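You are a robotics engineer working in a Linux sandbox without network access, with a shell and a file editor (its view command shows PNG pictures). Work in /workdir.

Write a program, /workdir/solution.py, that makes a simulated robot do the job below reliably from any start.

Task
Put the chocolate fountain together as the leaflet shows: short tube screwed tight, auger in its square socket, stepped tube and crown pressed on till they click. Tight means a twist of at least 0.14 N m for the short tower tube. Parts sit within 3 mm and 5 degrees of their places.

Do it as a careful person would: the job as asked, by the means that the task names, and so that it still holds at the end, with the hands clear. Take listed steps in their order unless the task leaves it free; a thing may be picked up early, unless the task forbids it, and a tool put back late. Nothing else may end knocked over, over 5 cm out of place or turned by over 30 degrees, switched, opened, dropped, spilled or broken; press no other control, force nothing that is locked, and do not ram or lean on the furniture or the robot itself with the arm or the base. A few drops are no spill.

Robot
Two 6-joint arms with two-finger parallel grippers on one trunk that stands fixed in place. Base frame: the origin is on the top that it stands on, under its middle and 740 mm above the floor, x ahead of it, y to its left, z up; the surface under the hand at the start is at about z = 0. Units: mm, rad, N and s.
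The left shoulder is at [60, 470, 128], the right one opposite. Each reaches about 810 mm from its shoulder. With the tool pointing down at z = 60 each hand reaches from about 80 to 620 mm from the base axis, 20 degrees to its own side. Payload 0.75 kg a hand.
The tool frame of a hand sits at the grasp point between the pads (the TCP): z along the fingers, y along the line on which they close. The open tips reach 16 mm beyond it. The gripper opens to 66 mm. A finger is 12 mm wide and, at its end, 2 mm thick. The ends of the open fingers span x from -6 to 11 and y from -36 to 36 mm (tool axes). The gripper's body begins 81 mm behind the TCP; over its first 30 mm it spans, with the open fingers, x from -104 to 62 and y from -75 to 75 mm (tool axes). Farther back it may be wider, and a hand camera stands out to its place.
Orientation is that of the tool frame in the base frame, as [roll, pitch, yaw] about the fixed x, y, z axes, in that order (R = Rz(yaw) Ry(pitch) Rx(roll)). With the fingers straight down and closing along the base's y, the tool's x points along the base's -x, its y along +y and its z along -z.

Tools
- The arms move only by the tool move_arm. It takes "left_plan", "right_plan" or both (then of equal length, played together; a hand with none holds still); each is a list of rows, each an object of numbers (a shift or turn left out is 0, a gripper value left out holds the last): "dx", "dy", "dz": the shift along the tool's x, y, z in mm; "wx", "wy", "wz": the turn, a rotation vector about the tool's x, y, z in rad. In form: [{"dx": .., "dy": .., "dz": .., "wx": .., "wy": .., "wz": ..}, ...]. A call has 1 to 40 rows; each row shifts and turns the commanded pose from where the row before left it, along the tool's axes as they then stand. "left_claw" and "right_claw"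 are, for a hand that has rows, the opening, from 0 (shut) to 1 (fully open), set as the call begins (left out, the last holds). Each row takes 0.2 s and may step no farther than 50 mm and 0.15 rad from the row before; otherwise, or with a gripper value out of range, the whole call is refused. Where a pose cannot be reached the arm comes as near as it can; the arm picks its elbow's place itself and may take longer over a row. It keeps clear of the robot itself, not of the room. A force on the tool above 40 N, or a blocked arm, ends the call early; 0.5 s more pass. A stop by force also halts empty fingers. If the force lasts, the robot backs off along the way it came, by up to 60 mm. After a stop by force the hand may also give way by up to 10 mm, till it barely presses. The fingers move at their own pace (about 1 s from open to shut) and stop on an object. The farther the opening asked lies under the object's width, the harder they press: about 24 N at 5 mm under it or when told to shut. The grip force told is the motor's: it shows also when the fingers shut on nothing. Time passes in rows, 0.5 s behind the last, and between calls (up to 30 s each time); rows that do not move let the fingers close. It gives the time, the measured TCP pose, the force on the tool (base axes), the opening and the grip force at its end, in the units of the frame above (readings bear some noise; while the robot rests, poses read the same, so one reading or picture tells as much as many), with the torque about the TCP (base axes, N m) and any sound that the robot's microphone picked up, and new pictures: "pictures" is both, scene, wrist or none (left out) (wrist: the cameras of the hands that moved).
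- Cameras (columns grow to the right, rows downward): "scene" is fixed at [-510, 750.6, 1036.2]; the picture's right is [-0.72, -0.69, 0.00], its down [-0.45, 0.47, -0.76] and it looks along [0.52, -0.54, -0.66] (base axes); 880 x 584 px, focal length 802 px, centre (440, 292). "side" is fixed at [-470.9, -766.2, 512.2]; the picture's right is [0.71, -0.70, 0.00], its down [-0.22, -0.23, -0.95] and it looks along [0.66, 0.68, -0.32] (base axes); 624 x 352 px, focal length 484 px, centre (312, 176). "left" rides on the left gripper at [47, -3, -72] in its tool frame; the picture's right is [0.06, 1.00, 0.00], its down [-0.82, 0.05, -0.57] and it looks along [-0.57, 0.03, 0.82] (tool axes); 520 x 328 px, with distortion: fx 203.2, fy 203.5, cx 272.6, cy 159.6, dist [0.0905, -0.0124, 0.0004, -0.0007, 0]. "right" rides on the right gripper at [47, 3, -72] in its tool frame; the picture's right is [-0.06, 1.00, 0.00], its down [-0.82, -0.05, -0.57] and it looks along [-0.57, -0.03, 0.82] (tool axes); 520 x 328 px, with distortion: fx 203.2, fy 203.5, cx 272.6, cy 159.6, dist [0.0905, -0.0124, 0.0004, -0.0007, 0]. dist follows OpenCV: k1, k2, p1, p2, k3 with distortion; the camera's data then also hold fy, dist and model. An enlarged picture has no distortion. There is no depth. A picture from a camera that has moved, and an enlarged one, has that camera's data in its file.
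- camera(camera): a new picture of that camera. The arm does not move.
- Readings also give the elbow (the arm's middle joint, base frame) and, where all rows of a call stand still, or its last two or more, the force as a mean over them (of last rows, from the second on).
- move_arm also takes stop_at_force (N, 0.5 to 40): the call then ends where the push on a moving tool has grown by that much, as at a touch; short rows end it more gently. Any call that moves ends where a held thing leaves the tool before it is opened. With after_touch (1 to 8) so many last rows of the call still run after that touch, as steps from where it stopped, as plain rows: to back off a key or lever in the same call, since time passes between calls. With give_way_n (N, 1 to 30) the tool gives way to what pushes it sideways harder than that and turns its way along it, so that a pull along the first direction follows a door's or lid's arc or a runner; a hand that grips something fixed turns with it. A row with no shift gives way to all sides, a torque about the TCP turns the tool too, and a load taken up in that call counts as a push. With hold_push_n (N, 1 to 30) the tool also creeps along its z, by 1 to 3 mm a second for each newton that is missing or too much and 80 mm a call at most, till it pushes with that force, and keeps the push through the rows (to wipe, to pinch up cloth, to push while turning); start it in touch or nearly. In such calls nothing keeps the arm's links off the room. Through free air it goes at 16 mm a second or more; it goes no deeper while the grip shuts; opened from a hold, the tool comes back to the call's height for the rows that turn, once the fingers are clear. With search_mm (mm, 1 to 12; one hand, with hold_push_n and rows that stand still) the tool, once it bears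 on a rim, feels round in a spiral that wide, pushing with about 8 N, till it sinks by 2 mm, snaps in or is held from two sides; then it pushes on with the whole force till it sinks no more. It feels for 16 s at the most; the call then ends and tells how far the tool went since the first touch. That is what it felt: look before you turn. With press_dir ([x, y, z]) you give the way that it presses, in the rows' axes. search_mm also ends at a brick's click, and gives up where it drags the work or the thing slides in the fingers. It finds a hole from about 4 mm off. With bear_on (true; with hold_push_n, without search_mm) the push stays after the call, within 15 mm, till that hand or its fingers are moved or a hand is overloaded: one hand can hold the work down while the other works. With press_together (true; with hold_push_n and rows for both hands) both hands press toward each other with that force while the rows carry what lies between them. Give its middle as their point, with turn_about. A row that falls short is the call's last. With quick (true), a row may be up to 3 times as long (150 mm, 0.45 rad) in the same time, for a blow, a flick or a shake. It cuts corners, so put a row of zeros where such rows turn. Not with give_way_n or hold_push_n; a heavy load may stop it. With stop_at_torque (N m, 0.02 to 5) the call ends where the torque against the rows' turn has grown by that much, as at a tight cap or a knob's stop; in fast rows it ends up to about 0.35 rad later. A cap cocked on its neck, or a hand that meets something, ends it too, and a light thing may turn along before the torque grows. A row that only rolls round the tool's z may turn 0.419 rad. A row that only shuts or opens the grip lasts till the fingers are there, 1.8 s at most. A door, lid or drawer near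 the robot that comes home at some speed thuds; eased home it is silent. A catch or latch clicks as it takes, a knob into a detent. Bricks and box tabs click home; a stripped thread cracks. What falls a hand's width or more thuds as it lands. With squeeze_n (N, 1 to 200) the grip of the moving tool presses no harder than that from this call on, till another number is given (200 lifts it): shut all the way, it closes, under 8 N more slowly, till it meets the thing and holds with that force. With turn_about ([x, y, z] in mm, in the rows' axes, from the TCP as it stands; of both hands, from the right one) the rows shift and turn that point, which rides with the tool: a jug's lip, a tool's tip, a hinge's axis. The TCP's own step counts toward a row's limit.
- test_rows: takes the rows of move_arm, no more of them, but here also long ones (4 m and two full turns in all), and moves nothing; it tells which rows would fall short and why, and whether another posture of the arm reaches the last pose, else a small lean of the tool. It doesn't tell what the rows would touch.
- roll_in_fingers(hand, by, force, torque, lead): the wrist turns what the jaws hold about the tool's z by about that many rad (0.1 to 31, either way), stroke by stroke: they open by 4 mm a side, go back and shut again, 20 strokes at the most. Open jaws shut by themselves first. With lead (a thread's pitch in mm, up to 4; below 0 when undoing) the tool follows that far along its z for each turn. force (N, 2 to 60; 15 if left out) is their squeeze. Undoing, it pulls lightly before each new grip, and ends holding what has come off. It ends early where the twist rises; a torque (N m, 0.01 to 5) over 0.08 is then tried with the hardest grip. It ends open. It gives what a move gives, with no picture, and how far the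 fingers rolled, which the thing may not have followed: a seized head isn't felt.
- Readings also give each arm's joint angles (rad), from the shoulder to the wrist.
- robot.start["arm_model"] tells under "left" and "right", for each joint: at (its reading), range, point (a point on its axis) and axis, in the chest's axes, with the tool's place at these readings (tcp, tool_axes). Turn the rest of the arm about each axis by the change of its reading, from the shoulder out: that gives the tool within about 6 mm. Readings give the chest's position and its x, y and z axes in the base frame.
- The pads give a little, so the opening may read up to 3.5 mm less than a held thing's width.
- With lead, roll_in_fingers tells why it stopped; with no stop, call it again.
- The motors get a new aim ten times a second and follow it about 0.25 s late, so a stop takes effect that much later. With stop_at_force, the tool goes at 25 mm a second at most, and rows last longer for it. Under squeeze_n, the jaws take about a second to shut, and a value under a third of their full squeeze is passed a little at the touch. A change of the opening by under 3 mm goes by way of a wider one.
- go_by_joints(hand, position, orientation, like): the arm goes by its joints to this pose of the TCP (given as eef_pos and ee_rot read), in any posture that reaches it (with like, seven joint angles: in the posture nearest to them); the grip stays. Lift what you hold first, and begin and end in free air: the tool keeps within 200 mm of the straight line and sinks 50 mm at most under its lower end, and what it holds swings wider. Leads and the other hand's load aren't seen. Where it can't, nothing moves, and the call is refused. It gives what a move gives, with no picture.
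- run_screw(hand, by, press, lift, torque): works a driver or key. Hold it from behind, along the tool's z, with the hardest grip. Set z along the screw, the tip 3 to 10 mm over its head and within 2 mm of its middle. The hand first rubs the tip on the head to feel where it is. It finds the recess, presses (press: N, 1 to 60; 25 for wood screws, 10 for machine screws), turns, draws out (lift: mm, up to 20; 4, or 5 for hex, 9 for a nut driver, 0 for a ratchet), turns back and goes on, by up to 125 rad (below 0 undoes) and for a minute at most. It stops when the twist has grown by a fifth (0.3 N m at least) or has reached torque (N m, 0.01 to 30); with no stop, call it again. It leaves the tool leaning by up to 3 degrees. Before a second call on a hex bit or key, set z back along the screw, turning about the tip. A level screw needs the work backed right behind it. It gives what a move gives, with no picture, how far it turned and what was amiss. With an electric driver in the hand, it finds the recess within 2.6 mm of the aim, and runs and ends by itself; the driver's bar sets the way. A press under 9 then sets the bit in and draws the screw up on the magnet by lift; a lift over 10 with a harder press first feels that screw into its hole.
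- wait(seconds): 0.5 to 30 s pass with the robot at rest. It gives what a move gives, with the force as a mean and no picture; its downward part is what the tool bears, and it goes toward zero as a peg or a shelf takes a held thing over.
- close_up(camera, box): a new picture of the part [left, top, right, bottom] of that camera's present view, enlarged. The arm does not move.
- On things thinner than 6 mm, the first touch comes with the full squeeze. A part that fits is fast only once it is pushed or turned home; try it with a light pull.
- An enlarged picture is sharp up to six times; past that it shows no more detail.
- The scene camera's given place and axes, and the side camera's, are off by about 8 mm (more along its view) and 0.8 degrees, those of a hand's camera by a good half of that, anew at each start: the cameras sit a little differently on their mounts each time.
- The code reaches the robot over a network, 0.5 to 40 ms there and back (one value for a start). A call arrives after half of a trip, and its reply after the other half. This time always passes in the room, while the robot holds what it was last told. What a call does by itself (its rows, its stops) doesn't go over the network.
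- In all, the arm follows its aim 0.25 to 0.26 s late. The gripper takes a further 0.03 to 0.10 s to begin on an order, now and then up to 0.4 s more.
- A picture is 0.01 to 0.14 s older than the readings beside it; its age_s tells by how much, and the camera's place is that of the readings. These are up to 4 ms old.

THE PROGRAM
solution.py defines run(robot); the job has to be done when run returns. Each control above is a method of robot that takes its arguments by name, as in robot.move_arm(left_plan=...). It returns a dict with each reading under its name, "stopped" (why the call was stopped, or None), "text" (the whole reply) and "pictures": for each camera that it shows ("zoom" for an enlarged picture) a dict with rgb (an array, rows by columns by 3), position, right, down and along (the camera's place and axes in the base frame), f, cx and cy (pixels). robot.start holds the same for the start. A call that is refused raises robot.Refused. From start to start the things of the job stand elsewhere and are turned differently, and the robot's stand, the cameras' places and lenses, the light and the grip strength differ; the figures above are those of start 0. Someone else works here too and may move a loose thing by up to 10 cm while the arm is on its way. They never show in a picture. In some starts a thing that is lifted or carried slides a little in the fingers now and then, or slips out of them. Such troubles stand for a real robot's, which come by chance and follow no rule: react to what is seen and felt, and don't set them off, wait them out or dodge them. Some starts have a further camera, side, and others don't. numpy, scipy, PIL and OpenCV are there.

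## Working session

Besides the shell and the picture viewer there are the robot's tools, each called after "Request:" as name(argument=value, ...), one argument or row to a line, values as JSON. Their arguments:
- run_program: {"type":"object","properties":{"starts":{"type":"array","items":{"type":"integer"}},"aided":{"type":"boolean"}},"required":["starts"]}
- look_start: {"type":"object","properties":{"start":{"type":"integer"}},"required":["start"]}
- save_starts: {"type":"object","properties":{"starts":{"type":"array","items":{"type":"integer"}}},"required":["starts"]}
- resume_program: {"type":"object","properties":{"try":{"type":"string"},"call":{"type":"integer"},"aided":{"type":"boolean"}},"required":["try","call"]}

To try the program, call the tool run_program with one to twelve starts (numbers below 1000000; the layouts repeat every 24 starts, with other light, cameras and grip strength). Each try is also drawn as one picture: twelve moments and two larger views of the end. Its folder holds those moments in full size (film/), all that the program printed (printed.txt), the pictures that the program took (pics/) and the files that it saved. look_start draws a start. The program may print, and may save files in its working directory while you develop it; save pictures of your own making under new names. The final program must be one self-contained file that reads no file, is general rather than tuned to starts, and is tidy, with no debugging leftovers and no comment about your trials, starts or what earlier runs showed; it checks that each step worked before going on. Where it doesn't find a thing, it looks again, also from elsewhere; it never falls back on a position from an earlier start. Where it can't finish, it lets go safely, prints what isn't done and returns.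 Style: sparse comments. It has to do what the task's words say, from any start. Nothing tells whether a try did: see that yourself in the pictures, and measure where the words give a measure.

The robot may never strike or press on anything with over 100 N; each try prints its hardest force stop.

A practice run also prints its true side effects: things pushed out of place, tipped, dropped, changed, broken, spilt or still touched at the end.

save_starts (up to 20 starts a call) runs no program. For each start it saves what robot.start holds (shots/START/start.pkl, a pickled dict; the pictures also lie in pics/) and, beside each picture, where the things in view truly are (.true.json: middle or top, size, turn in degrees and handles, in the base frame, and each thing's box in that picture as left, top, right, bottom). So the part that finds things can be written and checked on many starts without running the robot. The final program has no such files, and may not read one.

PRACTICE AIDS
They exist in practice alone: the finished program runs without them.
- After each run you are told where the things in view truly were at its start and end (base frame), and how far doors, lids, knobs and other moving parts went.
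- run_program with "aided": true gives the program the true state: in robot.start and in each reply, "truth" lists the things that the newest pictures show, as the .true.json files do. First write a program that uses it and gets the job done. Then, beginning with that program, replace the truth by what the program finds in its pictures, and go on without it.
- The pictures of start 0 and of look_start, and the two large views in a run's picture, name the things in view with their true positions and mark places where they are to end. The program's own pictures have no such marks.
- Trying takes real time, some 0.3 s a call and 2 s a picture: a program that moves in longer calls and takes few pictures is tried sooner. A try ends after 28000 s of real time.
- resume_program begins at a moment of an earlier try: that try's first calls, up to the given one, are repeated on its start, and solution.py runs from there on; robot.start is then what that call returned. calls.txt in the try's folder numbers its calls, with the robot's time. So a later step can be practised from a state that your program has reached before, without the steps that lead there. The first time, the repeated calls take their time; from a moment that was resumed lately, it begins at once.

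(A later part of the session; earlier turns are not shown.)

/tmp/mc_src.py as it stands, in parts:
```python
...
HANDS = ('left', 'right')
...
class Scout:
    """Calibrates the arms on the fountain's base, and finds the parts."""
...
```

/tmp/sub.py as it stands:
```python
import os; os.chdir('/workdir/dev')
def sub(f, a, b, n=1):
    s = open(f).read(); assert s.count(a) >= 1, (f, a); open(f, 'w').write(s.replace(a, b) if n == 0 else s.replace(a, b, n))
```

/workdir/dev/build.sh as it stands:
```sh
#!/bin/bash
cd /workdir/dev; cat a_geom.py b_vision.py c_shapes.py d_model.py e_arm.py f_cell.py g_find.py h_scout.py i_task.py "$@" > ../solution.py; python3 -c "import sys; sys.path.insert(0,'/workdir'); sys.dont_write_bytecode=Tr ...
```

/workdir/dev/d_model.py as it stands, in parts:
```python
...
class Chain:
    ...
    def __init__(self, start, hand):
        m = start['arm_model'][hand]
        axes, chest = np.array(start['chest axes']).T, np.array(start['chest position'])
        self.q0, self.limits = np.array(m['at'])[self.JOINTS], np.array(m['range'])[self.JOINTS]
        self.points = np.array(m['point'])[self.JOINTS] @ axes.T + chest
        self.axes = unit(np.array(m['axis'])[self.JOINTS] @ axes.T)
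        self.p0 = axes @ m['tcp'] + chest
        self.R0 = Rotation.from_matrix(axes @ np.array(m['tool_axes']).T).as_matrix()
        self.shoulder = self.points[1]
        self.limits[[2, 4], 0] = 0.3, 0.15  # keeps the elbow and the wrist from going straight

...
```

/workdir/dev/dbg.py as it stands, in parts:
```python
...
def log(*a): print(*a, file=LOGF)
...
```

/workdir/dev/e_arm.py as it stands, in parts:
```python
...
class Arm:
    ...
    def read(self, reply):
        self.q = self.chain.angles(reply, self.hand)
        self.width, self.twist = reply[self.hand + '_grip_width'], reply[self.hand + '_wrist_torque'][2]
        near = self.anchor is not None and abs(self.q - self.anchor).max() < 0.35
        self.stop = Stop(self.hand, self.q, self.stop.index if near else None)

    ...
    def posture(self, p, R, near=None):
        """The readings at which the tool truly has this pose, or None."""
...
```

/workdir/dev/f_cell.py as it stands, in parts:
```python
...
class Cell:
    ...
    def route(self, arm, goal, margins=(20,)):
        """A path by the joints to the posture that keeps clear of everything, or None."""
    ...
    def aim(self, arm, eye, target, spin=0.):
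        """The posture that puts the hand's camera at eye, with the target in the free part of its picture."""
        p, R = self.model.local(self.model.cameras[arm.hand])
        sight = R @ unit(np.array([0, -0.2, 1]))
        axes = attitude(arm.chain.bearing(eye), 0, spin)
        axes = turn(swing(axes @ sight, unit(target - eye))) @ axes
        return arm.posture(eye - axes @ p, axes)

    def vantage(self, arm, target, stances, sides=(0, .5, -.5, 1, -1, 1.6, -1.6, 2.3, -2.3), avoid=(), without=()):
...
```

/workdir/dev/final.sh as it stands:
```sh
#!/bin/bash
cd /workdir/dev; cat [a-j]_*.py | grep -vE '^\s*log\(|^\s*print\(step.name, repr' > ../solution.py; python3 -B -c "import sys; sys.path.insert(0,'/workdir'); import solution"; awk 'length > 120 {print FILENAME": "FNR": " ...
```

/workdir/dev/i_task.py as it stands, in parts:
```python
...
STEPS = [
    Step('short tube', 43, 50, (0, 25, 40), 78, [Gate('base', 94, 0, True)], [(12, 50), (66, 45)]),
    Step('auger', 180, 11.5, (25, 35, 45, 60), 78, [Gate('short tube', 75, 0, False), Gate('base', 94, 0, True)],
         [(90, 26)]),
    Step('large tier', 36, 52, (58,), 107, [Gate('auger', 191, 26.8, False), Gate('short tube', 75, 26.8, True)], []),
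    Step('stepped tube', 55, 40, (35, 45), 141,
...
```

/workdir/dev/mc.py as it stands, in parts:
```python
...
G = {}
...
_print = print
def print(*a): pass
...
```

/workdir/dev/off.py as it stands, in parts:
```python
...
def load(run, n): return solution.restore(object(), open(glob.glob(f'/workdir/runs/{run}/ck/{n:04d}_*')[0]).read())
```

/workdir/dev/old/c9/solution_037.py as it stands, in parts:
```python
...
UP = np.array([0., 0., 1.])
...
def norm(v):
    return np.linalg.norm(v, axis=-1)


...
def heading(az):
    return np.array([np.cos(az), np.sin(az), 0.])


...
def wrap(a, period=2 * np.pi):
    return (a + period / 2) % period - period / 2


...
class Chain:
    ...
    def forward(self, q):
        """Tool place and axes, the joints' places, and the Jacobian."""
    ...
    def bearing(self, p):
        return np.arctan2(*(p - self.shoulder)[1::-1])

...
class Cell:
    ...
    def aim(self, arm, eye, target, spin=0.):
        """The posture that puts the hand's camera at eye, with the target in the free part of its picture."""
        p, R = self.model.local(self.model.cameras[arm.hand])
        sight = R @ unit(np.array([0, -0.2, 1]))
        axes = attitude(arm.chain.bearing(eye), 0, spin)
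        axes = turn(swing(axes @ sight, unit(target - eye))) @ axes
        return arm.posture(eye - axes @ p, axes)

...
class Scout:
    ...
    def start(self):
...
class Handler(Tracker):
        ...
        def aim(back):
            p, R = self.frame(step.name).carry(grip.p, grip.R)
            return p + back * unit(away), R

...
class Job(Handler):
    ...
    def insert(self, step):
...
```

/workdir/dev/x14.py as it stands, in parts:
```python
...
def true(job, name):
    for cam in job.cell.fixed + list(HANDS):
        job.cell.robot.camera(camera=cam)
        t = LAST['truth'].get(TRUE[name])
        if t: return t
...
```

```bash
cd /workdir; cp dev/old/c9/solution_037.py /tmp/s37.py; cat > /tmp/g.py <<'EOF'
import sys; sys.path.insert(0,'/tmp'); sys.dont_write_bytecode=True
from s37 import *
import pickle
np.set_printoptions(precision=2, suppress=True, linewidth=200)
class Rb: start = pickle.load(open('/workdir/shots/1/start.pkl','rb'))
cell = Cell(Rb); arm = cell.arms['left']
print(arm.chain.limits.T)
def gain(q):
    J = arm.chain.forward(q)[3] * np.r_[[1e-3] * 3, 1, 1, 1][:, None]
    return np.linalg.inv(J.T)[:3]
for tgt in (480,130),(470,400):
  for back in 150, 90:
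    for side in (0, .5, -.5, 1, -1, 1.6, -1.6, 2.3, -2.3):
        target = np.array([*tgt,0.]); az = arm.chain.bearing(target) + side
        eye = target - back * heading(az) + 400 * UP
        arm.chain.limits[2,0] = -1
        q = cell.aim(arm, eye, target, np.clip(wrap(arm.chain.bearing(eye) - az), -2.4, 2.4))
        print(tgt, back, side, q, None if q is None else norm(gain(q).T))
for q3 in (.1,.2,.3,.34,.4,.5,.6,.8,1.2,1.8):
    q = np.array([.7,.6,q3,0,1.9,0]); print(q3, norm(gain(q).T))
for q5 in (.15,.2,.3,.5,1):
    q = np.array([.7,.6,1.2,0.3,q5,0]); print('q5',q5, norm(gain(q).T))
EOF
python3 /tmp/g.py
python3 - <<'EOF'
import glob,re,numpy as np
rows=[]
for f in glob.glob('/workdir/runs/03[0-8]*/log.txt')+glob.glob('/workdir/runs/02*/log.txt'):
    for l in open(f):
        m=re.match(r'\s+m(\d+) t=\S+ (\w+) (\d+) -> \[(.*?)\] err .* F \[(.*?)\] w (\S+) (.*)',l)
        if m:
            F=np.array(eval(m[5])); rows.append((np.linalg.norm(F), f.split('/')[3], l.strip()[:170], int(m[3])))
rows=[r for r in rows if r[3]>5]
rows.sort(key=lambda r:-r[0]); print(len(rows))
for r in rows[:25]: print(round(r[0]), r[1], r[2])
EOF
```

```text
[[-3.05 -1.82  0.3  -3.05  0.15 -3.05]
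 [ 3.05  1.22  3.11  3.05  2.2   3.05]]
(480, 130) 150 0 None None
(480, 130) 150 0.5 None None
(480, 130) 150 -0.5 None None
(480, 130) 150 1 None None
(480, 130) 150 -1 None None
(480, 130) 150 1.6 None None
(480, 130) 150 -1.6 None None
(480, 130) 150 2.3 None None
(480, 130) 150 -2.3 None None
(480, 130) 90 0 None None
(480, 130) 90 0.5 None None
(480, 130) 90 -0.5 None None
(480, 130) 90 1 None None
(480, 130) 90 -1 None None
(480, 130) 90 1.6 None None
(480, 130) 90 -1.6 None None
(480, 130) 90 2.3 None None
(480, 130) 90 -2.3 None None
(470, 400) 150 0 [ 0.15 -0.07  1.32  0.02  1.95 -0.02] [3.11 3.62 6.18 0.2  3.69 3.18]
(470, 400) 150 0.5 [ 0.29 -0.03  1.28  0.05  1.93  0.63] [3.   3.71 6.42 0.13 3.78 3.04]
(470, 400) 150 -0.5 [ 0.02 -0.01  1.25 -0.02  1.96 -0.66] [2.95 3.76 6.56 0.19 3.83 3.01]
(470, 400) 150 1 [0.38 0.1  1.11 0.07 1.93 1.22] [2.71 4.12 7.46 0.1  4.19 2.72]
(470, 400) 150 -1 [-0.05  0.13  1.06 -0.05  1.98 -1.25] [2.64 4.28 7.85 0.15 4.36 2.69]
(470, 400) 150 1.6 [0.39 0.35 0.75 0.06 2.01 1.84] [ 2.35  6.19 12.02  0.19  6.3   2.34]
(470, 400) 150 -1.6 [-0.05  0.4   0.66 -0.07  2.08 -1.86] [ 2.3   7.32 14.39  0.3   7.45  2.38]
(470, 400) 150 2.3 None None
(470, 400) 150 -2.3 None None
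(470, 400) 90 0 [ 0.16  0.2   1.    0.02  2.13 -0.01] [2.51 4.54 8.43 0.58 4.62 2.77]
(470, 400) 90 0.5 [0.18 0.2  1.   0.13 2.09 0.56] [2.51 4.53 8.41 0.56 4.59 2.77]
(470, 400) 90 -0.5 [ 0.14  0.22  0.97 -0.09  2.12 -0.58] [2.48 4.67 8.74 0.58 4.75 2.75]
(470, 400) 90 1 [0.2  0.22 0.98 0.2  2.02 1.1 ] [2.48 4.65 8.68 0.48 4.67 2.72]
(470, 400) 90 -1 [ 0.13  0.26  0.92 -0.18  2.08 -1.13] [2.43 4.95 9.34 0.57 4.98 2.73]
(470, 400) 90 1.6 [0.21 0.26 0.91 0.21 1.92 1.71] [2.43 4.97 9.4  0.4  4.98 2.58]
(470, 400) 90 -1.6 [ 0.13  0.31  0.84 -0.21  1.99 -1.74] [ 2.37  5.45 10.45  0.53  5.45  2.65]
(470, 400) 90 2.3 [0.2  0.34 0.8  0.14 1.86 2.34] [ 2.34  5.76 11.11  0.43  5.82  2.36]
(470, 400) 90 -2.3 [ 0.15  0.38  0.73 -0.18  1.92 -2.36] [ 2.3   6.4  12.46  0.51  6.43  2.49]
0.1 [ 2.43 33.96 68.52  1.32 34.63  1.65]
0.2 [   2.31  910.42 1838.81    1.04  928.39    1.75]
0.3 [ 2.21 31.62 63.77  0.78 32.24  1.83]
0.34 [ 2.17 22.85 46.03  0.68 23.3   1.85]
0.4 [ 2.12 16.17 32.49  0.54 16.49  1.89]
0.5 [ 2.06 10.94 21.83  0.31 11.15  1.94]
0.6 [ 2.01  8.32 16.47  0.09  8.49  1.98]
0.8 [ 1.95  5.76 11.11  0.32  5.87  2.03]
1.2 [1.96 3.88 6.86 1.1  3.95 2.02]
1.8 [2.37 3.27 4.59 2.3  3.34 1.69]
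q5 0.15 [ 1.96  3.88  6.86 13.94  3.82 14.47]
q5 0.2 [ 1.96  3.88  6.86 10.3   3.82 10.89]
q5 0.3 [1.96 3.88 6.86 6.62 3.82 7.32]
q5 0.5 [1.96 3.88 6.86 3.59 3.82 4.51]
q5 1 [1.96 3.88 6.86 1.04 3.82 2.57]Traceback (most recent call last):
  File "<stdin>", line 7, in <module>
  File "<string>", line 1
    2.9  0.1 -3.7
         ^^^
SyntaxError: invalid syntax
```

```bash
cd /workdir; cat > solution.py <<'EOF'
def run(robot):
    print(robot.start['text'])
EOF
```

```text
(no output)
```

Request:
resume_program(
  try="037_start73",
  call=33,
)

```text
start 73: the program ran to its end; ended at 46 s after 0 calls; force stops 1, the hardest at 40 N; side effects: none; picture: runs/039_start73/film.png
truly, at the start (base frame, mm): fountain auger middle [159.0, -334.0, 101.0], turned -114.0 degrees; large fountain tier middle [347.0, 222.0, 21.0], turned -44.0 degrees; middle fountain tier middle [519.0, -161.0, 19.0], turned 16.0 degrees; small fountain tier middle [304.0, -304.0, 17.0], turned 10.0 degrees; short tower tube middle [90.0, -203.0, 38.0], turned -126.0 degrees; stepped tower tube middle [147.0, 256.0, 56.0], turned 92.0 degrees; fountain crown middle [294.0, 397.0, 16.0], turned 128.0 degrees; fountain base middle [300.0, 0.0, 52.0], turned -90.0 degrees; auger stand middle [159.0, -334.0, 11.0], turned -114.0 degrees; fountain leaflet middle [585.0, 317.0, 133.0], turned -91.0 degrees
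truly, at the end (base frame, mm): fountain auger middle [159.0, -334.0, 101.0], turned -114.0 degrees; large fountain tier middle [347.0, 222.0, 21.0], turned -44.0 degrees; middle fountain tier middle [519.0, -161.0, 19.0], turned 16.0 degrees; small fountain tier middle [304.0, -304.0, 17.0], turned 10.0 degrees; short tower tube middle [90.0, -203.0, 38.0], turned -126.0 degrees; stepped tower tube middle [147.0, 256.0, 56.0], turned 92.0 degrees; fountain crown middle [294.0, 397.0, 16.0], turned 128.0 degrees; fountain leaflet middle [585.0, 317.0, 133.0], turned -91.0 degrees; fountain base middle [300.0, 0.0, 52.0], turned -90.0 degrees; auger stand middle [159.0, -334.0, 11.0], turned -114.0 degrees
time_s: 46.0
left_eef_pos: [420.4, 185.2, 324.8]
left_ee_rot: [3.103, 0.044, 2.44]
left_ft_force: [11.2, -9.4, 9.0]
left_wrist_torque: [0.17, 0.05, -0.01]
left_grip_width: 66.0
left_grasp_force: 0.1
left_joint angles: [0.684, 0.515, 0.0, 0.475, -0.044, 2.108, -0.04]
left_elbow: [214.9, 344.0, 359.9]
right_eef_pos: [276.2, -472.1, 379.8]
right_ee_rot: [3.14, 0.298, 3.138]
right_ft_force: [0.5, 0.3, 0.8]
right_wrist_torque: [0.01, 0.02, -0.07]
right_grip_width: 66.0
right_grasp_force: 0.1
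right_joint angles: [-0.014, -0.529, 0.0, 1.564, 0.005, 1.81, -0.01]
right_elbow: [-40.0, -469.1, 416.9]
left joints allow a turn about the tool's z of: [2.967, -2.967]
chest position: [-0.1, -0.1, 128.1]
chest axes: [[1.0, 0.0, 0.0], [0.0, 1.0, 0.0], [0.0, 0.0, 1.0]]
stops so far: 1, the hardest at 40 N
stopped in row 13 (left hand): the force on the tool passed its limit at 40 N (the readings are from after the stop); the commanded pose is now the measured one
```

```bash
cd /workdir; cp dev/old/c9/solution_037.py solution.py
```

```text
(no output)
```

```bash
cd /workdir; sed -n 40,120p dev/mc.py; nproc; cat >> /tmp/g.py <<'EOF'
print()
for hand in HANDS:
  arm = cell.arms[hand]; arm.chain.limits[2,0] = -1
  for foot in (300,0),(300,50),(300,-50),(250,50),(250,-50),(350,0),(350,-50):
    foot = np.array([*foot,0.]); out=[]
    for back, side, z, spin in Scout.STANCES + [(75,90,365,-1.3),(100,-100,385,1.4)]:
        az = arm.chain.bearing(foot)
        eye = foot - back * heading(az) + side * heading(az + np.pi / 2) + z * UP
        q = cell.aim(arm, eye, foot + 100 * UP, spin); out.append(np.nan if q is None else q[2])
    print(hand, foot, np.array(out))
EOF
python3 /tmp/g.py | tail -14; cat runs/03*/printed.txt | sort | uniq -c | sort -rn | head -0; grep -ho 'fountain base middle \[[^]]*\]' -r /workdir/runs/*/ 2>/dev/null | sort | uniq -c | head; python3 - <<'EOF'
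import glob,json
print(sorted({tuple(t['centre'][:2]) for f in glob.glob('/workdir/shots/*/pics/*.true.json') for t in json.load(open(f))['things'] if t['name']=='fountain base'}))
EOF
```

```text
    cur = G.get('step')
    solids = [(SHAPES[n], p, turn(UP * yaw)) for n, (p, yaw) in G['L'].items() if n != 'leaflet' and n != cur and n not in G['job'].done and not (n == 'stand' and cur == 'auger')]
    solids += [leaflet(*G['L']['leaflet'])] + cell.fixtures[:4] + cell.other(self).solids() * (not G.get('meet'))
    if 'auger' not in G['job'].done and cur != 'auger': solids.append((SHAPES['auger'], G['L']['stand'][0] + 5 * UP, EYE))
    load = self.held and (self.held.shape, *self.model.local(self.held))
    if cur == 'short tube' or cur == 'auger': load = None
    for q in path[::-2]:
        gap = cell.clearance(self, q, solids, load=load, table=-50)
        if gap < G['gap'][0]: G['gap'] = gap, cur, self.hand, [f.name for f in traceback.extract_stack()[-5:-1]], self.pose(q)[0], int(np.argmin([cell.clearance(self, q, [s], load=load, table=-50) for s in solids])) - len(solids)
    self.q, self.twist = path[-1], 0.; self.stop = Stop(self.hand, self.q)
    return {'stopped': None}
Arm.drive = drive; Arm.reaches = lambda self, path: True
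def jaws(self, width): self.width = width or G['width']
Arm.jaws = jaws
Cell.look = lambda self, camera, body, shape=None, yaws=(0,), lifts=(0,): len(self.sees(camera, body, shape)[0]) >= 25
View.__init__ = lambda self, cell, camera, screens=(): setattr(self, 'camera', camera)
Survey.__init__ = lambda *a: None
Survey.candidates = lambda self, n, taken: [(G['L'][n][0], turn(UP * G['L'][n][1]))]
Survey.leaflet = lambda self: leaflet(*G['L']['leaflet'], 35)
def wrapm(cls, name):
    def deco(f):
        old = getattr(cls, name); setattr(cls, name, lambda self, *a, **k: f(old, self, *a, **k))
    return deco
@wrapm(Handler, 'grasp')
def _(old, self, step, plan, away): G['width'] = plan.grip.width or 2; old(self, step, plan, away)
@wrapm(Handler, 'hand_over')
def _(old, self, step):
    G['notes'].append('handover ' + step.name); G['meet'] = 1
    try: old(self, step)
    finally: G['meet'] = 0
@wrapm(Job, 'mount')
def _(old, self, step): G['step'] = step.name; old(self, step)
@wrapm(Job, 'finish')
def _(old, self, step):
    self.cell.place(step.name, self.seat(step) + UP * 3 * (step.name == 'short tube'), self.frame('base').R, [1] * 6, parent=self.parts['base'])
    if step.name == 'stepped tube': self.cell.snaps = int(G['rng'].random() < .5)
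    old(self, step)
@wrapm(Job, 'stroke')
def _(old, self, arm, angle, **k):
    old(self, arm, angle, **k); f = self.frame('short tube')
    if f.p[2] < 79: arm.twist = .5
    self.cell.place('short tube', self.seat(STEPS[0]), f.R, [1] * 6, parent=self.parts['base'])
@wrapm(Job, 'press')
def _(old, self, *a, **k): self.cell.snaps += 1; old(self, *a, **k)
@wrapm(Job, 'enter')
def _(old, self, step, gate):
    w = self.cell.other(self.plan.arm)
    if gate.tight and len(self.cell.sees(w.hand, self.parts[gate.part])[0]) < 25: G['notes'].append('unwatched ' + step.name)
    old(self, step, gate)
@wrapm(Job, 'recover')
def _(old, self, step, trouble):
    G['notes'].append(f'{step.name}: {trouble} in {[f.name for f in traceback.extract_tb(trouble.__traceback__)[-4:] if f.name not in ("_", "<lambda>")]}'); old(self, step, trouble)
class Robot:
    Refused = ZeroDivisionError
def trial(seed):
    rng = np.random.default_rng(seed); G.clear(); G.update(L=layout(rng, seed % 2), rng=rng, gap=(99,), notes=[], width=50)
    robot = Robot(); robot.start = pickle.load(open(f'/workdir/shots/{rng.integers(24)}/start.pkl', 'rb'))
    t = time.time(); job = G['job'] = Job(robot)
    try: job.run(); res = 'ok'
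    except Exception as e: res = f'FAIL {G.get("step")} {e!r} {G["L"].get(G.get("step"), G["L"]["stand"])[0]} {[f.name for f in traceback.extract_tb(e.__traceback__)[-5:]]}'
    _print(seed, res, f'{time.time() - t:.0f}s', 'GAP ' + str(G['gap']) if G['gap'][0] < 2 else '', sorted(set(G['notes'])) or '', flush=True)
    return job
_print = print
def print(*a): pass
if __name__ == '__main__':
    for seed in eval(sys.argv[1]): trial(seed)
2
left [300.   0.   0.] [1.18 0.56 2.02 1.81 0.76 1.97 0.95 0.87 0.95]
left [300.  50.   0.] [1.34 0.97 2.1  1.9  1.07 2.06 1.21 1.16 1.21]
left [300. -50.   0.] [0.96  nan 1.92 1.7   nan 1.85 0.5   nan 0.51]
left [250.  50.   0.] [1.41 1.11 2.14 1.94 1.19 2.1  1.32 1.27 1.32]
left [250. -50.   0.] [1.06  nan 1.97 1.75 0.42 1.9  0.74 0.61 0.74]
left [350.   0.   0.] [1.07  nan 1.97 1.75 0.45 1.9  0.75 0.62 0.75]
left [350. -50.   0.] [0.82  nan 1.86 1.63  nan 1.78  nan  nan  nan]
right [300.   0.   0.] [1.19 0.34 2.01 1.81 0.88 1.98 0.96 0.77 1.04]
right [300.  50.   0.] [0.97  nan 1.9  1.69  nan 1.87 0.52  nan 0.69]
right [300. -50.   0.] [1.35 0.89 2.1  1.9  1.15 2.07 1.22 1.09 1.28]
right [250.  50.   0.] [1.07  nan 1.95 1.74 0.64 1.92 0.75 0.42 0.87]
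right [250. -50.   0.] [1.42 1.05 2.13 1.94 1.26 2.11 1.32 1.22 1.38]
right [350.   0.   0.] [1.08  nan 1.95 1.75 0.65 1.92 0.76 0.45 0.88]
right [350. -50.   0.] [1.26 0.65 2.05 1.84 1.   2.02 1.07 0.92 1.14]
[(250.0, -50.0), (250.0, 0.0), (250.0, 50.0), (300.0, -50.0), (300.0, 0.0), (300.0, 50.0)]
```

```bash
cd /workdir/dev; python3 - <<'EOF'
exec(open('/tmp/sub.py').read())
sub('d_model.py', "self.limits[[2, 4], 0] = 0.3, 0.15  # keeps the elbow and the wrist from going straight",
    "self.limits[[2, 4], 0] = 0.4, 0.15  # with a straight elbow or wrist, friction reads as a great force")
sub('f_cell.py', """        return arm.posture(eye - axes @ p, axes)
""", """        q = arm.posture(eye - axes @ p, axes)
        return q if q is not None and q[2] > 0.6 else None
""")
sub('h_scout.py', """            q = cell.aim(arm, eye, foot + 100 * UP, spin)
            path = q is not None and cell.route(arm, q)
""", """            aims = (cell.aim(arm, eye - nearer * heading(az), foot + 100 * UP, spin) for nearer in range(0, 80, 15))
            path = next((cell.route(arm, q) for q in aims if q is not None), None)
""")
EOF
grep -n "def run" -A8 i_task.py; grep -n "def start" -A20 h_scout.py; python3 - <<'EOF'
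import glob,re,numpy as np
rows=[]
for f in glob.glob('/workdir/runs/03[0-8]*/log.txt')+glob.glob('/workdir/runs/02*/log.txt'):
    for l in open(f):
        m=re.match(r'\s+m(\d+) t=\S+ (\w+) (\d+) -> \[(.*?)\] err .* F \[(.*?)\] w (\S+) (.*)',l)
        if m:
            F=np.array(m[5].replace(',',' ').split(),float); rows.append((np.linalg.norm(F), f.split('/')[3], l.strip()[:170], int(m[3])))
rows=[r for r in rows if r[3]>5]
rows.sort(key=lambda r:-r[0]); print(len(rows))
for r in rows[:25]: print(round(r[0]), r[1], r[2])
EOF
```

```text
665:    def run(self):
666-        self.scout.start()
667-        for step in STEPS:
668-            self.mount(step)
669-            self.done.append(step.name)
670-            print(f'The {step.name} is in place.')
671-        self.cell.clear()
672-
673-    def give_up(self):
13:    def start(self):
14-        cell = self.cell
15-        for arm in sorted(cell.arms.values(), key=lambda arm: -arm.pose()[0][2]):
16-            cell.follow(arm, arm.sweep(arm.q, arm.q + [0, -0.25, 0, 0, 0, 0]))
17-            cell.park(arm)
18-        self.find_base()
19-        views = [View(cell, camera) for camera in cell.fixed]
20-        for arm in cell.arms.values():
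21-            views += self.calibrate(arm) + self.sweep(arm)
22-        survey = Survey(self.model, views)
23-        cell.fixtures += filter(None, [survey.leaflet()])
24-        for name in self.LOOSE:
25-            for p, R in survey.candidates(name, self.taken(name))[:1]:
26-                self.suppose(name, p, R)
27-        for name in self.LOOSE:
28-            if not (name in self.parts and self.confirm(name) or self.find(name, survey)):
29-                raise Trouble(f'the {name} is not to be found')
30-
31-    def suppose(self, name, p, R, mm=5.):
32-        self.cell.place(name, p, R, [mm, mm, .2, .002, .002, .2 if name == 'base' else .1])
33-        if name == 'stand':
5660
24 022_start6 m12 t=18 left 13 -> [351.1  69.6 294.8] err [ 3.2 -2.2 -1.3] rot 0.3 F [-16.9  12.7 -10.3] w 66.0
23 026_start0 m12 t=17 left 14 -> [355.3  73.  293. ] err [ 2.9  0.8 -2.5] rot 0.3 F [-17.   13.2  -9.3] w 66.0
23 022_start6 m103 t=178 left 16 -> [300.    0.7 169.5] err [-0.8 -1.8 -1.7] rot 0.4 F [-11.3  19.2  -7.3] w 48.0
23 026_start1 m33 t=48 left 11 -> [404.7 193.2 314.4] err [ 2.  -0.7 -3.9] rot 1.0 F [-15.2  12.  -13.2] w 66.0
23 026_start0 m99 t=168 right 10 -> [293.1   0.5 168.4] err [-3.2  2.  -1.4] rot 0.5 F [ -9.3 -19.9  -7.6] w 49.4
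23 027_start29 m103 t=176 right 10 -> [303.2  -1.6 167.4] err [ 0.3 -0.5 -3.6] rot 0.5 F [-11.2 -18.7  -8. ] w 49.3
23 026_start1 m12 t=17 left 13 -> [344.   57.8 290.9] err [ 2.2 -0.1 -2.9] rot 0.6 F [-16.3  12.9 -10. ] w 66.0
23 020_start0 m98 t=169 right 10 -> [292.4   0.1 169. ] err [-4.7  1.3 -2.5] rot 0.6 F [ -9.7 -19.1  -8.3] w 49.2
23 033_start39 m401 t=665 left 24 -> [306.4 -48.8 311.6] err [  0.7  -2.4 -10.2] rot 1.4 F [-9.4, 17.0, -12.1] w 51.3
23 022_start7 m89 t=152 right 13 -> [404.7 -97.2 262.2] err [ 1.1 -0.7 -6. ] rot 0.9 F [-14.  -14.5 -10.7] w 66.1
23 027_start31 m87 t=144 right 13 -> [415.7 -97.8 254.3] err [ 5.5 -2.1 -9.3] rot 0.9 F [-14.4 -14.1 -10.6] w 65.9
23 027_start30 m12 t=17 left 13 -> [358.8  79.4 298.4] err [ 3.5  0.3 -0.9] rot 0.4 F [-16.5  11.7 -10.4] w 66.1
23 022_start6 m707 t=1068 left 13 -> [302.5   3.3 329.4] err [ 1.  -0.8  1.7] rot 0.5 F [ -9.7  15.4 -13.6] w 66.0
23 033_start41 m49 t=79 right 17 -> [315.3 -42.  314.8] err [ 4.7  2.9 -2.9] rot 0.6 F [-15.1, -13.0, -10.9] w 66.0
23 022_start7 m45 t=64 right 14 -> [207.4  -2.5 295.8] err [-0.   2.4 -1.2] rot 0.4 F [ -0.4 -20.6  -9.4] w 66.1
23 033_start38 m101 t=188 right 9 -> [304.7  -0.9 167.7] err [-1.   0.6 -3.6] rot 0.3 F [-9.1, -19.0, -8.2] w 48.4
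23 038_start73 m12 t=16 left 13 -> [344.6  61.6 296.5] err [ 3.3  0.5 -1. ] rot 0.7 F [-16.3, 12.5, -9.4] w 66.0
23 033_start21 m180 t=316 left 20 -> [258.2 -44.1 194.3] err [-3.7 -3.1 -8.5] rot 1.4 F [-9.9, 19.0, -7.0] w 66.1
23 027_start30 m21 t=32 left 17 -> [198.5  15.6 315.7] err [-0.3 -5.1 -6.1] rot 0.8 F [ -0.4  19.6 -11.1] w 66.1
22 026_start5 m12 t=18 left 14 -> [347.1  76.2 293.9] err [ 3.8  0.6 -0.5] rot 0.6 F [-16.1  12.2  -9.8] w 65.9
22 025_start1 m12 t=16 left 13 -> [343.8  57.8 291.3] err [ 1.9 -0.2 -2.4] rot 0.5 F [-15.2  13.6  -9.3] w 66.0
22 027_start31 m102 t=168 right 17 -> [298.9   1.1 166. ] err [ 1.7  0.4 -5. ] rot 0.9 F [-11.2 -17.7  -7.7] w 47.9
22 033_start36 m33 t=49 left 11 -> [399.  192.6 321.6] err [ 4.7 -1.7 -3.6] rot 0.5 F [-14.0, 10.4, -13.9] w 66.0
22 030_start17 m51 t=78 right 17 -> [310.8 -39.2 308.8] err [ 2.   2.8 -4.7] rot 0.6 F [-14.5, -13.8, -9.8] w 65.9
22 022_start7 m103 t=176 right 18 -> [300.5  -6.4 164.4] err [ 2.7 -1.6 -6.3] rot 1.3 F [ -9.5 -18.4  -8.2] w 47.9
```

```bash
cd /workdir/dev; python3 - <<'EOF'
exec(open('/tmp/sub.py').read())
sub('i_task.py', """        self.scout.start()
        for step in STEPS:
""", """        try:
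            self.scout.start()
        except Trouble as error:
            print(f'Setback in looking round: {error}.')
            self.scout.start()
        for step in STEPS:
""")
sub('mc.py', "    self.q, self.twist = path[-1], 0.;", "    G['q3'] = min(G.get('q3', (9,)), (round(float(min(q[2] for q in path)), 2), str(cur)))\n    self.q, self.twist = path[-1], 0.;")
sub('mc.py', "_print(seed, res, f'{time.time() - t:.0f}s',", "_print(seed, res, G['q3'], f'{time.time() - t:.0f}s',")
EOF
(timeout 400 python3 mc.py "range(200,260,2)" > /tmp/mcA.txt 2>&1 & sleep 2; timeout 398 python3 mc.py "range(201,260,2)" > /tmp/mcB.txt 2>&1; wait); cat /tmp/mcA.txt /tmp/mcB.txt | cut -c1-330
```

```text
200 ok (0.65, 'None') 24s  
202 ok (0.65, 'None') 22s  
204 ok (0.59, 'None') 23s  
206 ok (0.64, 'None') 25s  
208 ok (0.69, 'None') 23s  
210 ok (0.66, 'None') 25s  
212 ok (0.65, 'None') 24s  
214 ok (0.64, 'None') 23s  
216 ok (0.66, 'None') 20s  
218 ok (0.66, 'None') 26s  
220 ok (0.64, 'None') 23s  
222 ok (0.52, 'None') 22s  
224 ok (0.64, 'None') 22s  
226 ok (0.69, 'None') 23s  
228 ok (0.67, 'None') 20s GAP (np.float64(0.09248834609226719), 'large tier', 'left', ['mount', 'take', 'shift', 'slide'], array([235., 405.,  57.]), -7) 
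230 ok (0.66, 'None') 24s  
232 ok (0.68, 'None') 22s  
201 ok (0.63, 'None') 25s  
203 ok (0.59, 'None') 21s  
205 ok (0.65, 'None') 24s  
207 ok (0.67, 'None') 22s  
209 ok (0.66, 'None') 23s  
211 ok (0.63, 'None') 21s  
213 ok (0.59, 'None') 23s  
215 ok (0.63, 'None') 21s  
217 ok (0.64, 'None') 22s  
219 ok (0.62, 'None') 22s  
221 ok (0.63, 'None') 24s  
223 ok (0.62, 'None') 21s  
225 ok (0.64, 'None') 23s  
227 ok (0.59, 'None') 21s  
229 ok (0.63, 'None') 24s  
231 ok (0.52, 'None') 22s  
233 ok (0.59, 'None') 21s  
```

```bash
cd /workdir/dev; ./final.sh; python3 - <<'EOF'
import pickle, glob, numpy as np
q=[(round(s[h+'_joint angles'][3],2)) for f in glob.glob('/workdir/shots/*/start.pkl') for s in [pickle.load(open(f,'rb'))] for h in ('left','right')]
print(sorted(q))
EOF
diff ../solution.py old/c9/solution_037.py
```

```text
2086 ../solution.py
[0.27, 0.52, 0.59, 0.63, 0.64, 0.64, 0.66, 0.7, 0.7, 0.77, 0.82, 0.83, 0.89, 0.95, 1.03, 1.04, 1.11, 1.13, 1.2, 1.24, 1.26, 1.28, 1.29, 1.31, 1.32, 1.37, 1.4, 1.41, 1.41, 1.41, 1.42, 1.42, 1.42, 1.44, 1.44, 1.47, 1.49, 1.51, 1.52, 1.52, 1.53, 1.54, 1.55, 1.6, 1.6, 1.64, 1.73, 1.78]
527c527
<         self.limits[[2, 4], 0] = 0.4, 0.15  # with a straight elbow or wrist, friction reads as a great force
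---
>         self.limits[[2, 4], 0] = 0.3, 0.15  # keeps the elbow and the wrist from going straight
997,998c997
<         q = arm.posture(eye - axes @ p, axes)
<         return q if q is not None and q[2] > 0.6 else None
---
>         return arm.posture(eye - axes @ p, axes)
1291,1292c1290,1291
<             aims = (cell.aim(arm, eye - nearer * heading(az), foot + 100 * UP, spin) for nearer in range(0, 80, 15))
<             path = next((cell.route(arm, q) for q in aims if q is not None), None)
---
>             q = cell.aim(arm, eye, foot + 100 * UP, spin)
>             path = q is not None and cell.route(arm, q)
2050,2054c2049
<         try:
<             self.scout.start()
<         except Trouble as error:
<             print(f'Setback in looking round: {error}.')
<             self.scout.start()
---
>         self.scout.start()
```

```bash
cd /workdir; python3 - <<'EOF'
import pickle, glob, numpy as np
for k in range(24):
    s=pickle.load(open(f'/workdir/shots/{k}/start.pkl','rb'))
    for h in ('left','right'):
        if s[h+'_joint angles'][3]<0.65: print(k,h,s[h+'_joint angles'],s[h+'_eef_pos'],s[h+'_ft_force'])
EOF
for f in runs/0[23]*/log.txt; do echo $f $(grep -E '^  m[13] ' $f | sed 's/err.*F/F/' | tr '\n' ' '); done | cut -c1-220 | tail -60
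```

```text
0 left [1.098, 0.616, 0.0, 0.592, 0.0, 1.958, 1.091] [286.5, 27.1, 245.4] [1.3, 0.4, 1.6]
4 left [0.96, 0.658, 0.0, 0.517, 0.0, 1.991, 0.955] [348.2, 58.3, 245.1] [-1.3, 3.4, -1.5]
5 left [0.953, 0.595, 0.0, 0.63, 0.0, 1.941, 0.946] [346.3, 66.6, 244.9] [-1.1, 2.4, -0.2]
8 left [0.953, 0.588, 0.0, 0.641, 0.0, 1.934, 0.944] [346.5, 67.4, 245.5] [-0.9, 1.5, -0.8]
19 left [0.953, 0.588, 0.0, 0.641, 0.002, 1.936, 0.944] [346.3, 67.2, 245.2] [0.5, -0.7, 0.2]
20 left [0.969, 0.791, 0.0, 0.267, 0.0, 2.11, 0.962] [349.9, 48.7, 244.9] [-2.1, 2.7, -0.7]
runs/023_start7/log.txt
runs/024_start7/log.txt
runs/025_start1/log.txt m1 t=2 right 3 -> [ 273.9 -220.3 336.2] F [3.4 2.8 1. ] w 66.0 m3 t=5 left 4 -> [315.6 119.2 359.1] F [ 3.3 -5.7 1.7] w 66.0
runs/025_start10/log.txt m1 t=2 right 3 -> [ 270.3 -225.1 379.8] F [5.3 4.8 7.1] w 65.9 m3 t=5 left 4 -> [257.5 106.8 380.9] F [-0.3 -2. -4.5] w 65.9
runs/025_start2/log.txt m1 t=2 right 3 -> [ 302.9 -275.6 331.2] F [ 3.1 0.3 -2.1] w 66.1 m3 t=5 left 3 -> [311. 137.2 354.8] F [ 0.2 -0.3 -6.5] w 66.1
runs/025_start24/log.txt m1 t=2 right 3 -> [ 283.3 -296.7 326.6] F [4.9 3.4 5.2] w 66.0 m3 t=5 left 3 -> [356. 470.1 321.2] F [ 4.5 -0.9 1.5] w 66.0
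runs/025_start27/log.txt m1 t=2 right 3 -> [ 240.8 -259.5 397.2] F [1.6 2.5 0.8] w 65.9 m3 t=5 left 4 -> [266. 69.5 361.3] F [ 1.6 -1. -4.1] w 65.9
runs/025_start4/log.txt m1 t=2 right 3 -> [ 341.8 -366.4 361.2] F [2.9 1.9 0.2] w 66.1 m3 t=5 left 4 -> [323.3 96.3 365.5] F [ 1.1 0.5 -5.3] w 66.1
runs/026_start0/log.txt m1 t=2 right 3 -> [ 251.8 -325.3 417.2] F [2.4 2.4 5.7] w 66.0 m3 t=5 left 4 -> [266. 66.1 365.9] F [ 3.4 -8.6 4.7] w 66.0
runs/026_start1/log.txt m1 t=2 right 3 -> [ 273.7 -219.8 336.4] F [4.6 3.6 2.6] w 66.0 m3 t=5 left 4 -> [315.2 119.6 359.3] F [ 3.2 -5.6 1.3] w 66.0
runs/026_start2/log.txt m1 t=2 right 3 -> [ 302.9 -275.7 330.6] F [ 1.9 0.4 -3.3] w 66.1 m3 t=5 left 3 -> [310.9 137.2 355.7] F [ 2.9 -3.8 -1. ] w 66.1
runs/026_start3/log.txt m1 t=2 right 3 -> [ 233.1 -269.8 402.6] F [1. 2.9 2.2] w 65.9 m3 t=5 left 2 -> [242.3 468.8 376.6] F [1.5 0.3 1.8] w 65.9
runs/026_start4/log.txt m1 t=2 right 3 -> [ 342. -366.5 360.9] F [4.8 2.9 3. ] w 66.1 m3 t=5 left 4 -> [323.2 96.5 367.2] F [ 9.6 -11.5 9.7] w 66.1
runs/026_start5/log.txt m1 t=2 right 3 -> [ 307.2 -307.1 364.2] F [3.9 2.3 3.3] w 65.9 m3 t=5 left 4 -> [323.1 102.5 361.2] F [ 2.6 -3.6 0.5] w 65.9
runs/026_start8/log.txt m1 t=2 right 3 -> [ 262.9 -233.8 362.4] F [ 2.9 0.2 -3.7] w 65.9 m3 t=5 left 4 -> [320.5 103.9 362.6] F [ 0.1 -1.4 -6. ] w 65.9
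runs/026_start9/log.txt m1 t=2 right 3 -> [ 272.4 -308.4 366.3] F [4. 5.1 6.4] w 66.0 m3 t=5 left 3 -> [346.8 470.7 365.3] F [ 6.2 -0.9 7.3] w 66.0
runs/027_start24/log.txt m1 t=2 right 3 -> [ 283.8 -296.5 325.3] F [3.2 2.9 2. ] w 66.0 m3 t=5 left 3 -> [356.4 470.2 321.1] F [ 4.9 -1.1 1.7] w 66.0
runs/027_start25/log.txt m1 t=2 right 3 -> [ 277.6 -212.7 336.7] F [ 1.5 0. -5.7] w 66.0 m3 t=6 left 4 -> [314.1 121.8 358.9] F [ 5.2 -8. 4.2] w 66.0
runs/027_start26/log.txt m1 t=2 right 3 -> [ 308.1 -268.9 333.1] F [ 1.5 -0.6 -3.3] w 66.0 m3 t=6 left 4 -> [318.2 111.6 363.5] F [ 9.6 -13. 12. ] w 66.0
runs/027_start27/log.txt m1 t=2 right 3 -> [ 241. -259.6 397.1] F [3.5 3.2 2.9] w 65.9 m3 t=5 left 4 -> [265.7 69.5 362.6] F [ 5.2 -8. 4.3] w 65.9
runs/027_start28/log.txt m1 t=2 right 3 -> [ 316.2 -354.3 368.2] F [3.9 3. 3.6] w 66.0 m3 t=5 left 4 -> [270.4 51.8 366. ] F [ 3.6 -4.9 0.4] w 66.0
runs/027_start29/log.txt m1 t=2 right 3 -> [ 288.5 -322.1 377.1] F [ 1.3 -1.2 -4.1] w 66.0 m3 t=4 left 4 -> [341.8 62. 303.5] F [-2.5 2.8 -2. ] w 66.0
runs/027_start30/log.txt m1 t=1 right 3 -> [ 305.6 -150.1 353.8] F [4. 6.2 3.6] w 66.1 m3 t=6 left 3 -> [306.5 156.9 350. ] F [ 2.7 0. -4.4] w 66.1
runs/027_start31/log.txt m1 t=1 right 3 -> [ 312.1 -260.6 335.7] F [ 3.8 1.3 -1.5] w 65.9 m3 t=5 left 3 -> [346.3 625.3 320.1] F [7.9 4. 4.7] w 65.9
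runs/027_start32/log.txt m1 t=2 left 4 -> [321.9 89.1 377.2] F [-2.9 2.9 -3.3] w 66.1 m3 t=7 right 3 -> [ 319.9 -252.7 338.7] F [ 3.2 0.6 -1.4] w 66.1
runs/027_start33/log.txt m1 t=2 right 3 -> [ 255.5 -322.2 404.3] F [2.3 4.5 7.1] w 66.1 m3 t=4 left 2 -> [241.4 471. 380. ] F [ 3.2 -1.9 6.3] w 66.1
runs/027_start34/log.txt m1 t=1 right 3 -> [ 300.6 -280.7 332.3] F [7.1 3.4 5.4] w 66.0 m3 t=5 left 4 -> [313. 131.9 356.4] F [ 3. -6.6 2.7] w 66.0
runs/027_start35/log.txt m1 t=2 right 3 -> [ 368.2 -351.6 334.1] F [ 2.8 0. -3.6] w 66.0 m3 t=5 left 3 -> [310.9 139.7 354.8] F [ 7.3 -10.5 9.8] w 66.0
runs/030_start13/log.txt m1 t=1 right 3 -> [ 279.9 -205.3 385.8] F [1.0, -0.6, -5.3] w 66.0 m3 t=5 left 3 -> [257.4 117.9 382.4] F [1.4, -0.2, -6.0] w 66.0
runs/030_start16/log.txt m1 t=1 right 3 -> [ 239.7 -155.5 384.4] F [-0.1, 0.8, -5.6] w 66.1 m3 t=6 left 3 -> [308. 148.8 353.8] F [-1.7, 1.1, -5.5] w 66.1
runs/030_start17/log.txt m1 t=1 left 3 -> [247.1 252.8 400.6] F [-0.4, -2.8, -3.7] w 65.9 m3 t=5 right 4 -> [ 319.2 -107.5 359. ] F [2.1, 3.1, -1.0] w 65.9
runs/030_start21/log.txt m1 t=2 right 3 -> [ 289. -381.8 385.5] F [0.7, 1.3, -5.3] w 66.1 m3 t=4 left 2 -> [243.8 470.2 367.4] F [1.8, -0.5, -1.9] w 66.1
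runs/030_start23/log.txt m1 t=1 right 3 -> [ 344.3 -354. 330.2] F [1.9, -0.6, -0.1] w 66.0 m3 t=4 left 3 -> [360.4 597.7 321.7] F [3.0, 1.5, -0.1] w 66.0
runs/031_start16/log.txt
runs/033_start21/log.txt m1 t=2 right 3 -> [ 289. -381.8 385.5] F [0.7, 1.3, -5.3] w 66.1 m3 t=4 left 2 -> [244.1 469.9 367.2] F [1.6, 0.0, -2.2] w 66.1
runs/033_start23/log.txt m1 t=2 right 3 -> [ 344.2 -353.7 329.2] F [0.1, -1.3, -3.6] w 66.0 m3 t=5 left 3 -> [360.5 597.7 320.6] F [0.5, -0.3, -4.5] w 66.0
runs/033_start36/log.txt m1 t=2 right 3 -> [ 235.6 -270.6 391.1] F [3.9, 2.3, 2.8] w 66.0 m3 t=6 left 4 -> [321.7 94.2 365. ] F [7.1, -11.4, 8.3] w 66.0
runs/033_start37/log.txt m1 t=2 right 3 -> [ 235.7 -172. 385.7] F [2.0, 1.3, -2.1] w 65.9 m3 t=6 left 4 -> [314.7 132.4 357.1] F [-0.2, 1.2, -5.7] w 65.9
runs/033_start38/log.txt m1 t=3 right 3 -> [ 380.3 -367.8 336.4] F [3.7, 0.3, -1.7] w 66.0 m3 t=6 left 3 -> [356.3 468.7 319. ] F [1.7, 1.3, -2.8] w 66.0
runs/033_start39/log.txt m1 t=3 right 3 -> [ 321. -430.2 368.6] F [5.0, 1.2, 5.3] w 66.0 m3 t=5 left 3 -> [345.8 469.3 363. ] F [0.0, 1.2, -3.6] w 66.0
runs/033_start40/log.txt m1 t=2 right 3 -> [ 289. -190.5 341.8] F [-0.3, -0.2, -4.6] w 65.9 m3 t=6 left 3 -> [297.7 174.8 344.8] F [1.9, -1.1, -3.5] w 65.9
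runs/033_start41/log.txt m1 t=2 left 3 -> [275.7 211.8 369.5] F [6.7, -5.3, 6.3] w 66.0 m3 t=6 right 4 -> [ 319.1 -107.2 361.5] F [0.4, 0.6, -4.6] w 66.0
runs/033_start42/log.txt m1 t=2 right 3 -> [ 258.7 -239.2 360.7] F [4.1, 5.9, 5.1] w 65.9 m3 t=5 left 3 -> [312.3 140.7 354.2] F [0.5, -1.1, -3.6] w 65.9
runs/033_start43/log.txt m1 t=2 right 3 -> [ 254. -247. 369.5] F [-0.5, -2.0, -7.1] w 65.9 m3 t=5 left 4 -> [321.3 100.6 362.3] F [-0.8, 0.3, -5.5] w 65.9
runs/033_start45/log.txt m1 t=2 right 3 -> [ 300.7 -458.1 341.1] F [2.4, 1.3, 0.7] w 66.0 m3 t=5 left 2 -> [278.7 471.1 379.8] F [4.1, -1.5, 5.6] w 66.0
runs/033_start47/log.txt m1 t=2 right 3 -> [ 280.2 -301. 373.9] F [4.0, 1.3, 2.5] w 66.0 m3 t=5 left 4 -> [266.4 61.4 365.6] F [-0.6, -0.3, -6.1] w 66.0
runs/035_start68/log.txt
runs/036_start12/log.txt
runs/036_start14/log.txt
runs/036_start15/log.txt
runs/036_start17/log.txt
runs/036_start19/log.txt
runs/036_start21/log.txt
runs/036_start23/log.txt
runs/036_start3/log.txt
runs/036_start5/log.txt
runs/036_start68/log.txt
runs/036_start7/log.txt
runs/036_start9/log.txt
runs/038_start73/log.txt m1 t=2 right 3 -> [ 263.5 -234.4 362.4] F [2.8, 1.8, 0.8] w 66.0 m3 t=5 left 3 -> [311.5 133.6 356.9] F [7.0, -10.1, 8.6] w 66.0
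```

Request:
save_starts(
  starts=[1000,1001,1002,1003,1004,1005,1006,1007,1008,1009,1010,1011,1012,1013,1014,1015,1016,1017,1018,1019],
)

```text
shots/1000: start.pkl, pics/000_scene.true.json, pics/000_right.true.json, pics/000_left.true.json, pics/000_side.true.json
shots/1001: start.pkl, pics/000_scene.true.json, pics/000_right.true.json, pics/000_left.true.json, pics/000_side.true.json
shots/1002: start.pkl, pics/000_scene.true.json, pics/000_right.true.json, pics/000_left.true.json, pics/000_side.true.json
shots/1003: start.pkl, pics/000_scene.true.json, pics/000_right.true.json, pics/000_left.true.json, pics/000_side.true.json
shots/1004: start.pkl, pics/000_scene.true.json, pics/000_right.true.json, pics/000_left.true.json, pics/000_side.true.json
shots/1005: start.pkl, pics/000_scene.true.json, pics/000_right.true.json, pics/000_left.true.json, pics/000_side.true.json
shots/1006: start.pkl, pics/000_scene.true.json, pics/000_right.true.json, pics/000_left.true.json, pics/000_side.true.json
shots/1007: start.pkl, pics/000_scene.true.json, pics/000_right.true.json, pics/000_left.true.json, pics/000_side.true.json
shots/1008: start.pkl, pics/000_scene.true.json, pics/000_right.true.json, pics/000_left.true.json, pics/000_side.true.json
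shots/1009: start.pkl, pics/000_scene.true.json, pics/000_right.true.json, pics/000_left.true.json, pics/000_side.true.json
shots/1010: start.pkl, pics/000_scene.true.json, pics/000_right.true.json, pics/000_left.true.json, pics/000_side.true.json
shots/1011: start.pkl, pics/000_scene.true.json, pics/000_right.true.json, pics/000_left.true.json, pics/000_side.true.json
shots/1012: start.pkl, pics/000_scene.true.json, pics/000_right.true.json, pics/000_left.true.json, pics/000_side.true.json
shots/1013: start.pkl, pics/000_scene.true.json, pics/000_right.true.json, pics/000_left.true.json, pics/000_side.true.json
shots/1014: start.pkl, pics/000_scene.true.json, pics/000_right.true.json, pics/000_left.true.json, pics/000_side.true.json
shots/1015: start.pkl, pics/000_scene.true.json, pics/000_right.true.json, pics/000_left.true.json, pics/000_side.true.json
shots/1016: start.pkl, pics/000_scene.true.json, pics/000_right.true.json, pics/000_left.true.json, pics/000_side.true.json
shots/1017: start.pkl, pics/000_scene.true.json, pics/000_right.true.json, pics/000_left.true.json, pics/000_side.true.json
shots/1018: start.pkl, pics/000_scene.true.json, pics/000_right.true.json, pics/000_left.true.json, pics/000_side.true.json
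shots/1019: start.pkl, pics/000_scene.true.json, pics/000_right.true.json, pics/000_left.true.json, pics/000_side.true.json
```

```bash
cd /workdir; python3 - <<'EOF'
import pickle, glob, numpy as np
for k in range(1000,1020):
    s=pickle.load(open(f'/workdir/shots/{k}/start.pkl','rb'))
    for h in ('left','right'):
        if s[h+'_joint angles'][3]<0.65: print(k,k%24,h,s[h+'_joint angles'],s[h+'_eef_pos'],s[h+'_ft_force'])
EOF
diff solution.py dev/old/c9/solution_037.py | head -40
```

```text
1003 19 left [0.965, 0.714, 0.0, 0.41, 0.002, 2.04, 0.958] [348.7, 52.3, 245.3] [1.9, -1.9, 1.0]
1004 20 left [0.955, 0.611, 0.0, 0.602, 0.0, 1.953, 0.948] [347.1, 64.4, 244.8] [0.9, -1.3, 0.0]
1006 22 left [1.096, 0.611, 0.0, 0.599, 0.002, 1.953, 1.089] [286.8, 27.4, 245.4] [0.8, -1.2, 1.2]
1007 23 left [1.103, 0.682, 0.0, 0.471, 0.002, 2.011, 1.094] [287.6, 19.2, 245.2] [0.8, -0.3, 0.0]
1011 3 left [1.105, 0.721, 0.0, 0.4, 0.002, 2.044, 1.098] [288.0, 15.7, 245.2] [0.7, -1.9, 1.7]
1013 5 left [1.094, 0.592, 0.0, 0.637, 0.002, 1.937, 1.087] [286.2, 30.4, 244.9] [-0.9, 1.3, -1.8]
1016 8 left [0.962, 0.67, 0.0, 0.492, -0.002, 2.002, 0.955] [348.1, 56.8, 245.3] [-0.5, 2.4, -1.6]
527c527
<         self.limits[[2, 4], 0] = 0.4, 0.15  # with a straight elbow or wrist, friction reads as a great force
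---
>         self.limits[[2, 4], 0] = 0.3, 0.15  # keeps the elbow and the wrist from going straight
997,998c997
<         q = arm.posture(eye - axes @ p, axes)
<         return q if q is not None and q[2] > 0.6 else None
---
>         return arm.posture(eye - axes @ p, axes)
1291,1292c1290,1291
<             aims = (cell.aim(arm, eye - nearer * heading(az), foot + 100 * UP, spin) for nearer in range(0, 80, 15))
<             path = next((cell.route(arm, q) for q in aims if q is not None), None)
---
>             q = cell.aim(arm, eye, foot + 100 * UP, spin)
>             path = q is not None and cell.route(arm, q)
2050,2054c2049
<         try:
<             self.scout.start()
<         except Trouble as error:
<             print(f'Setback in looking round: {error}.')
<             self.scout.start()
---
>         self.scout.start()
```

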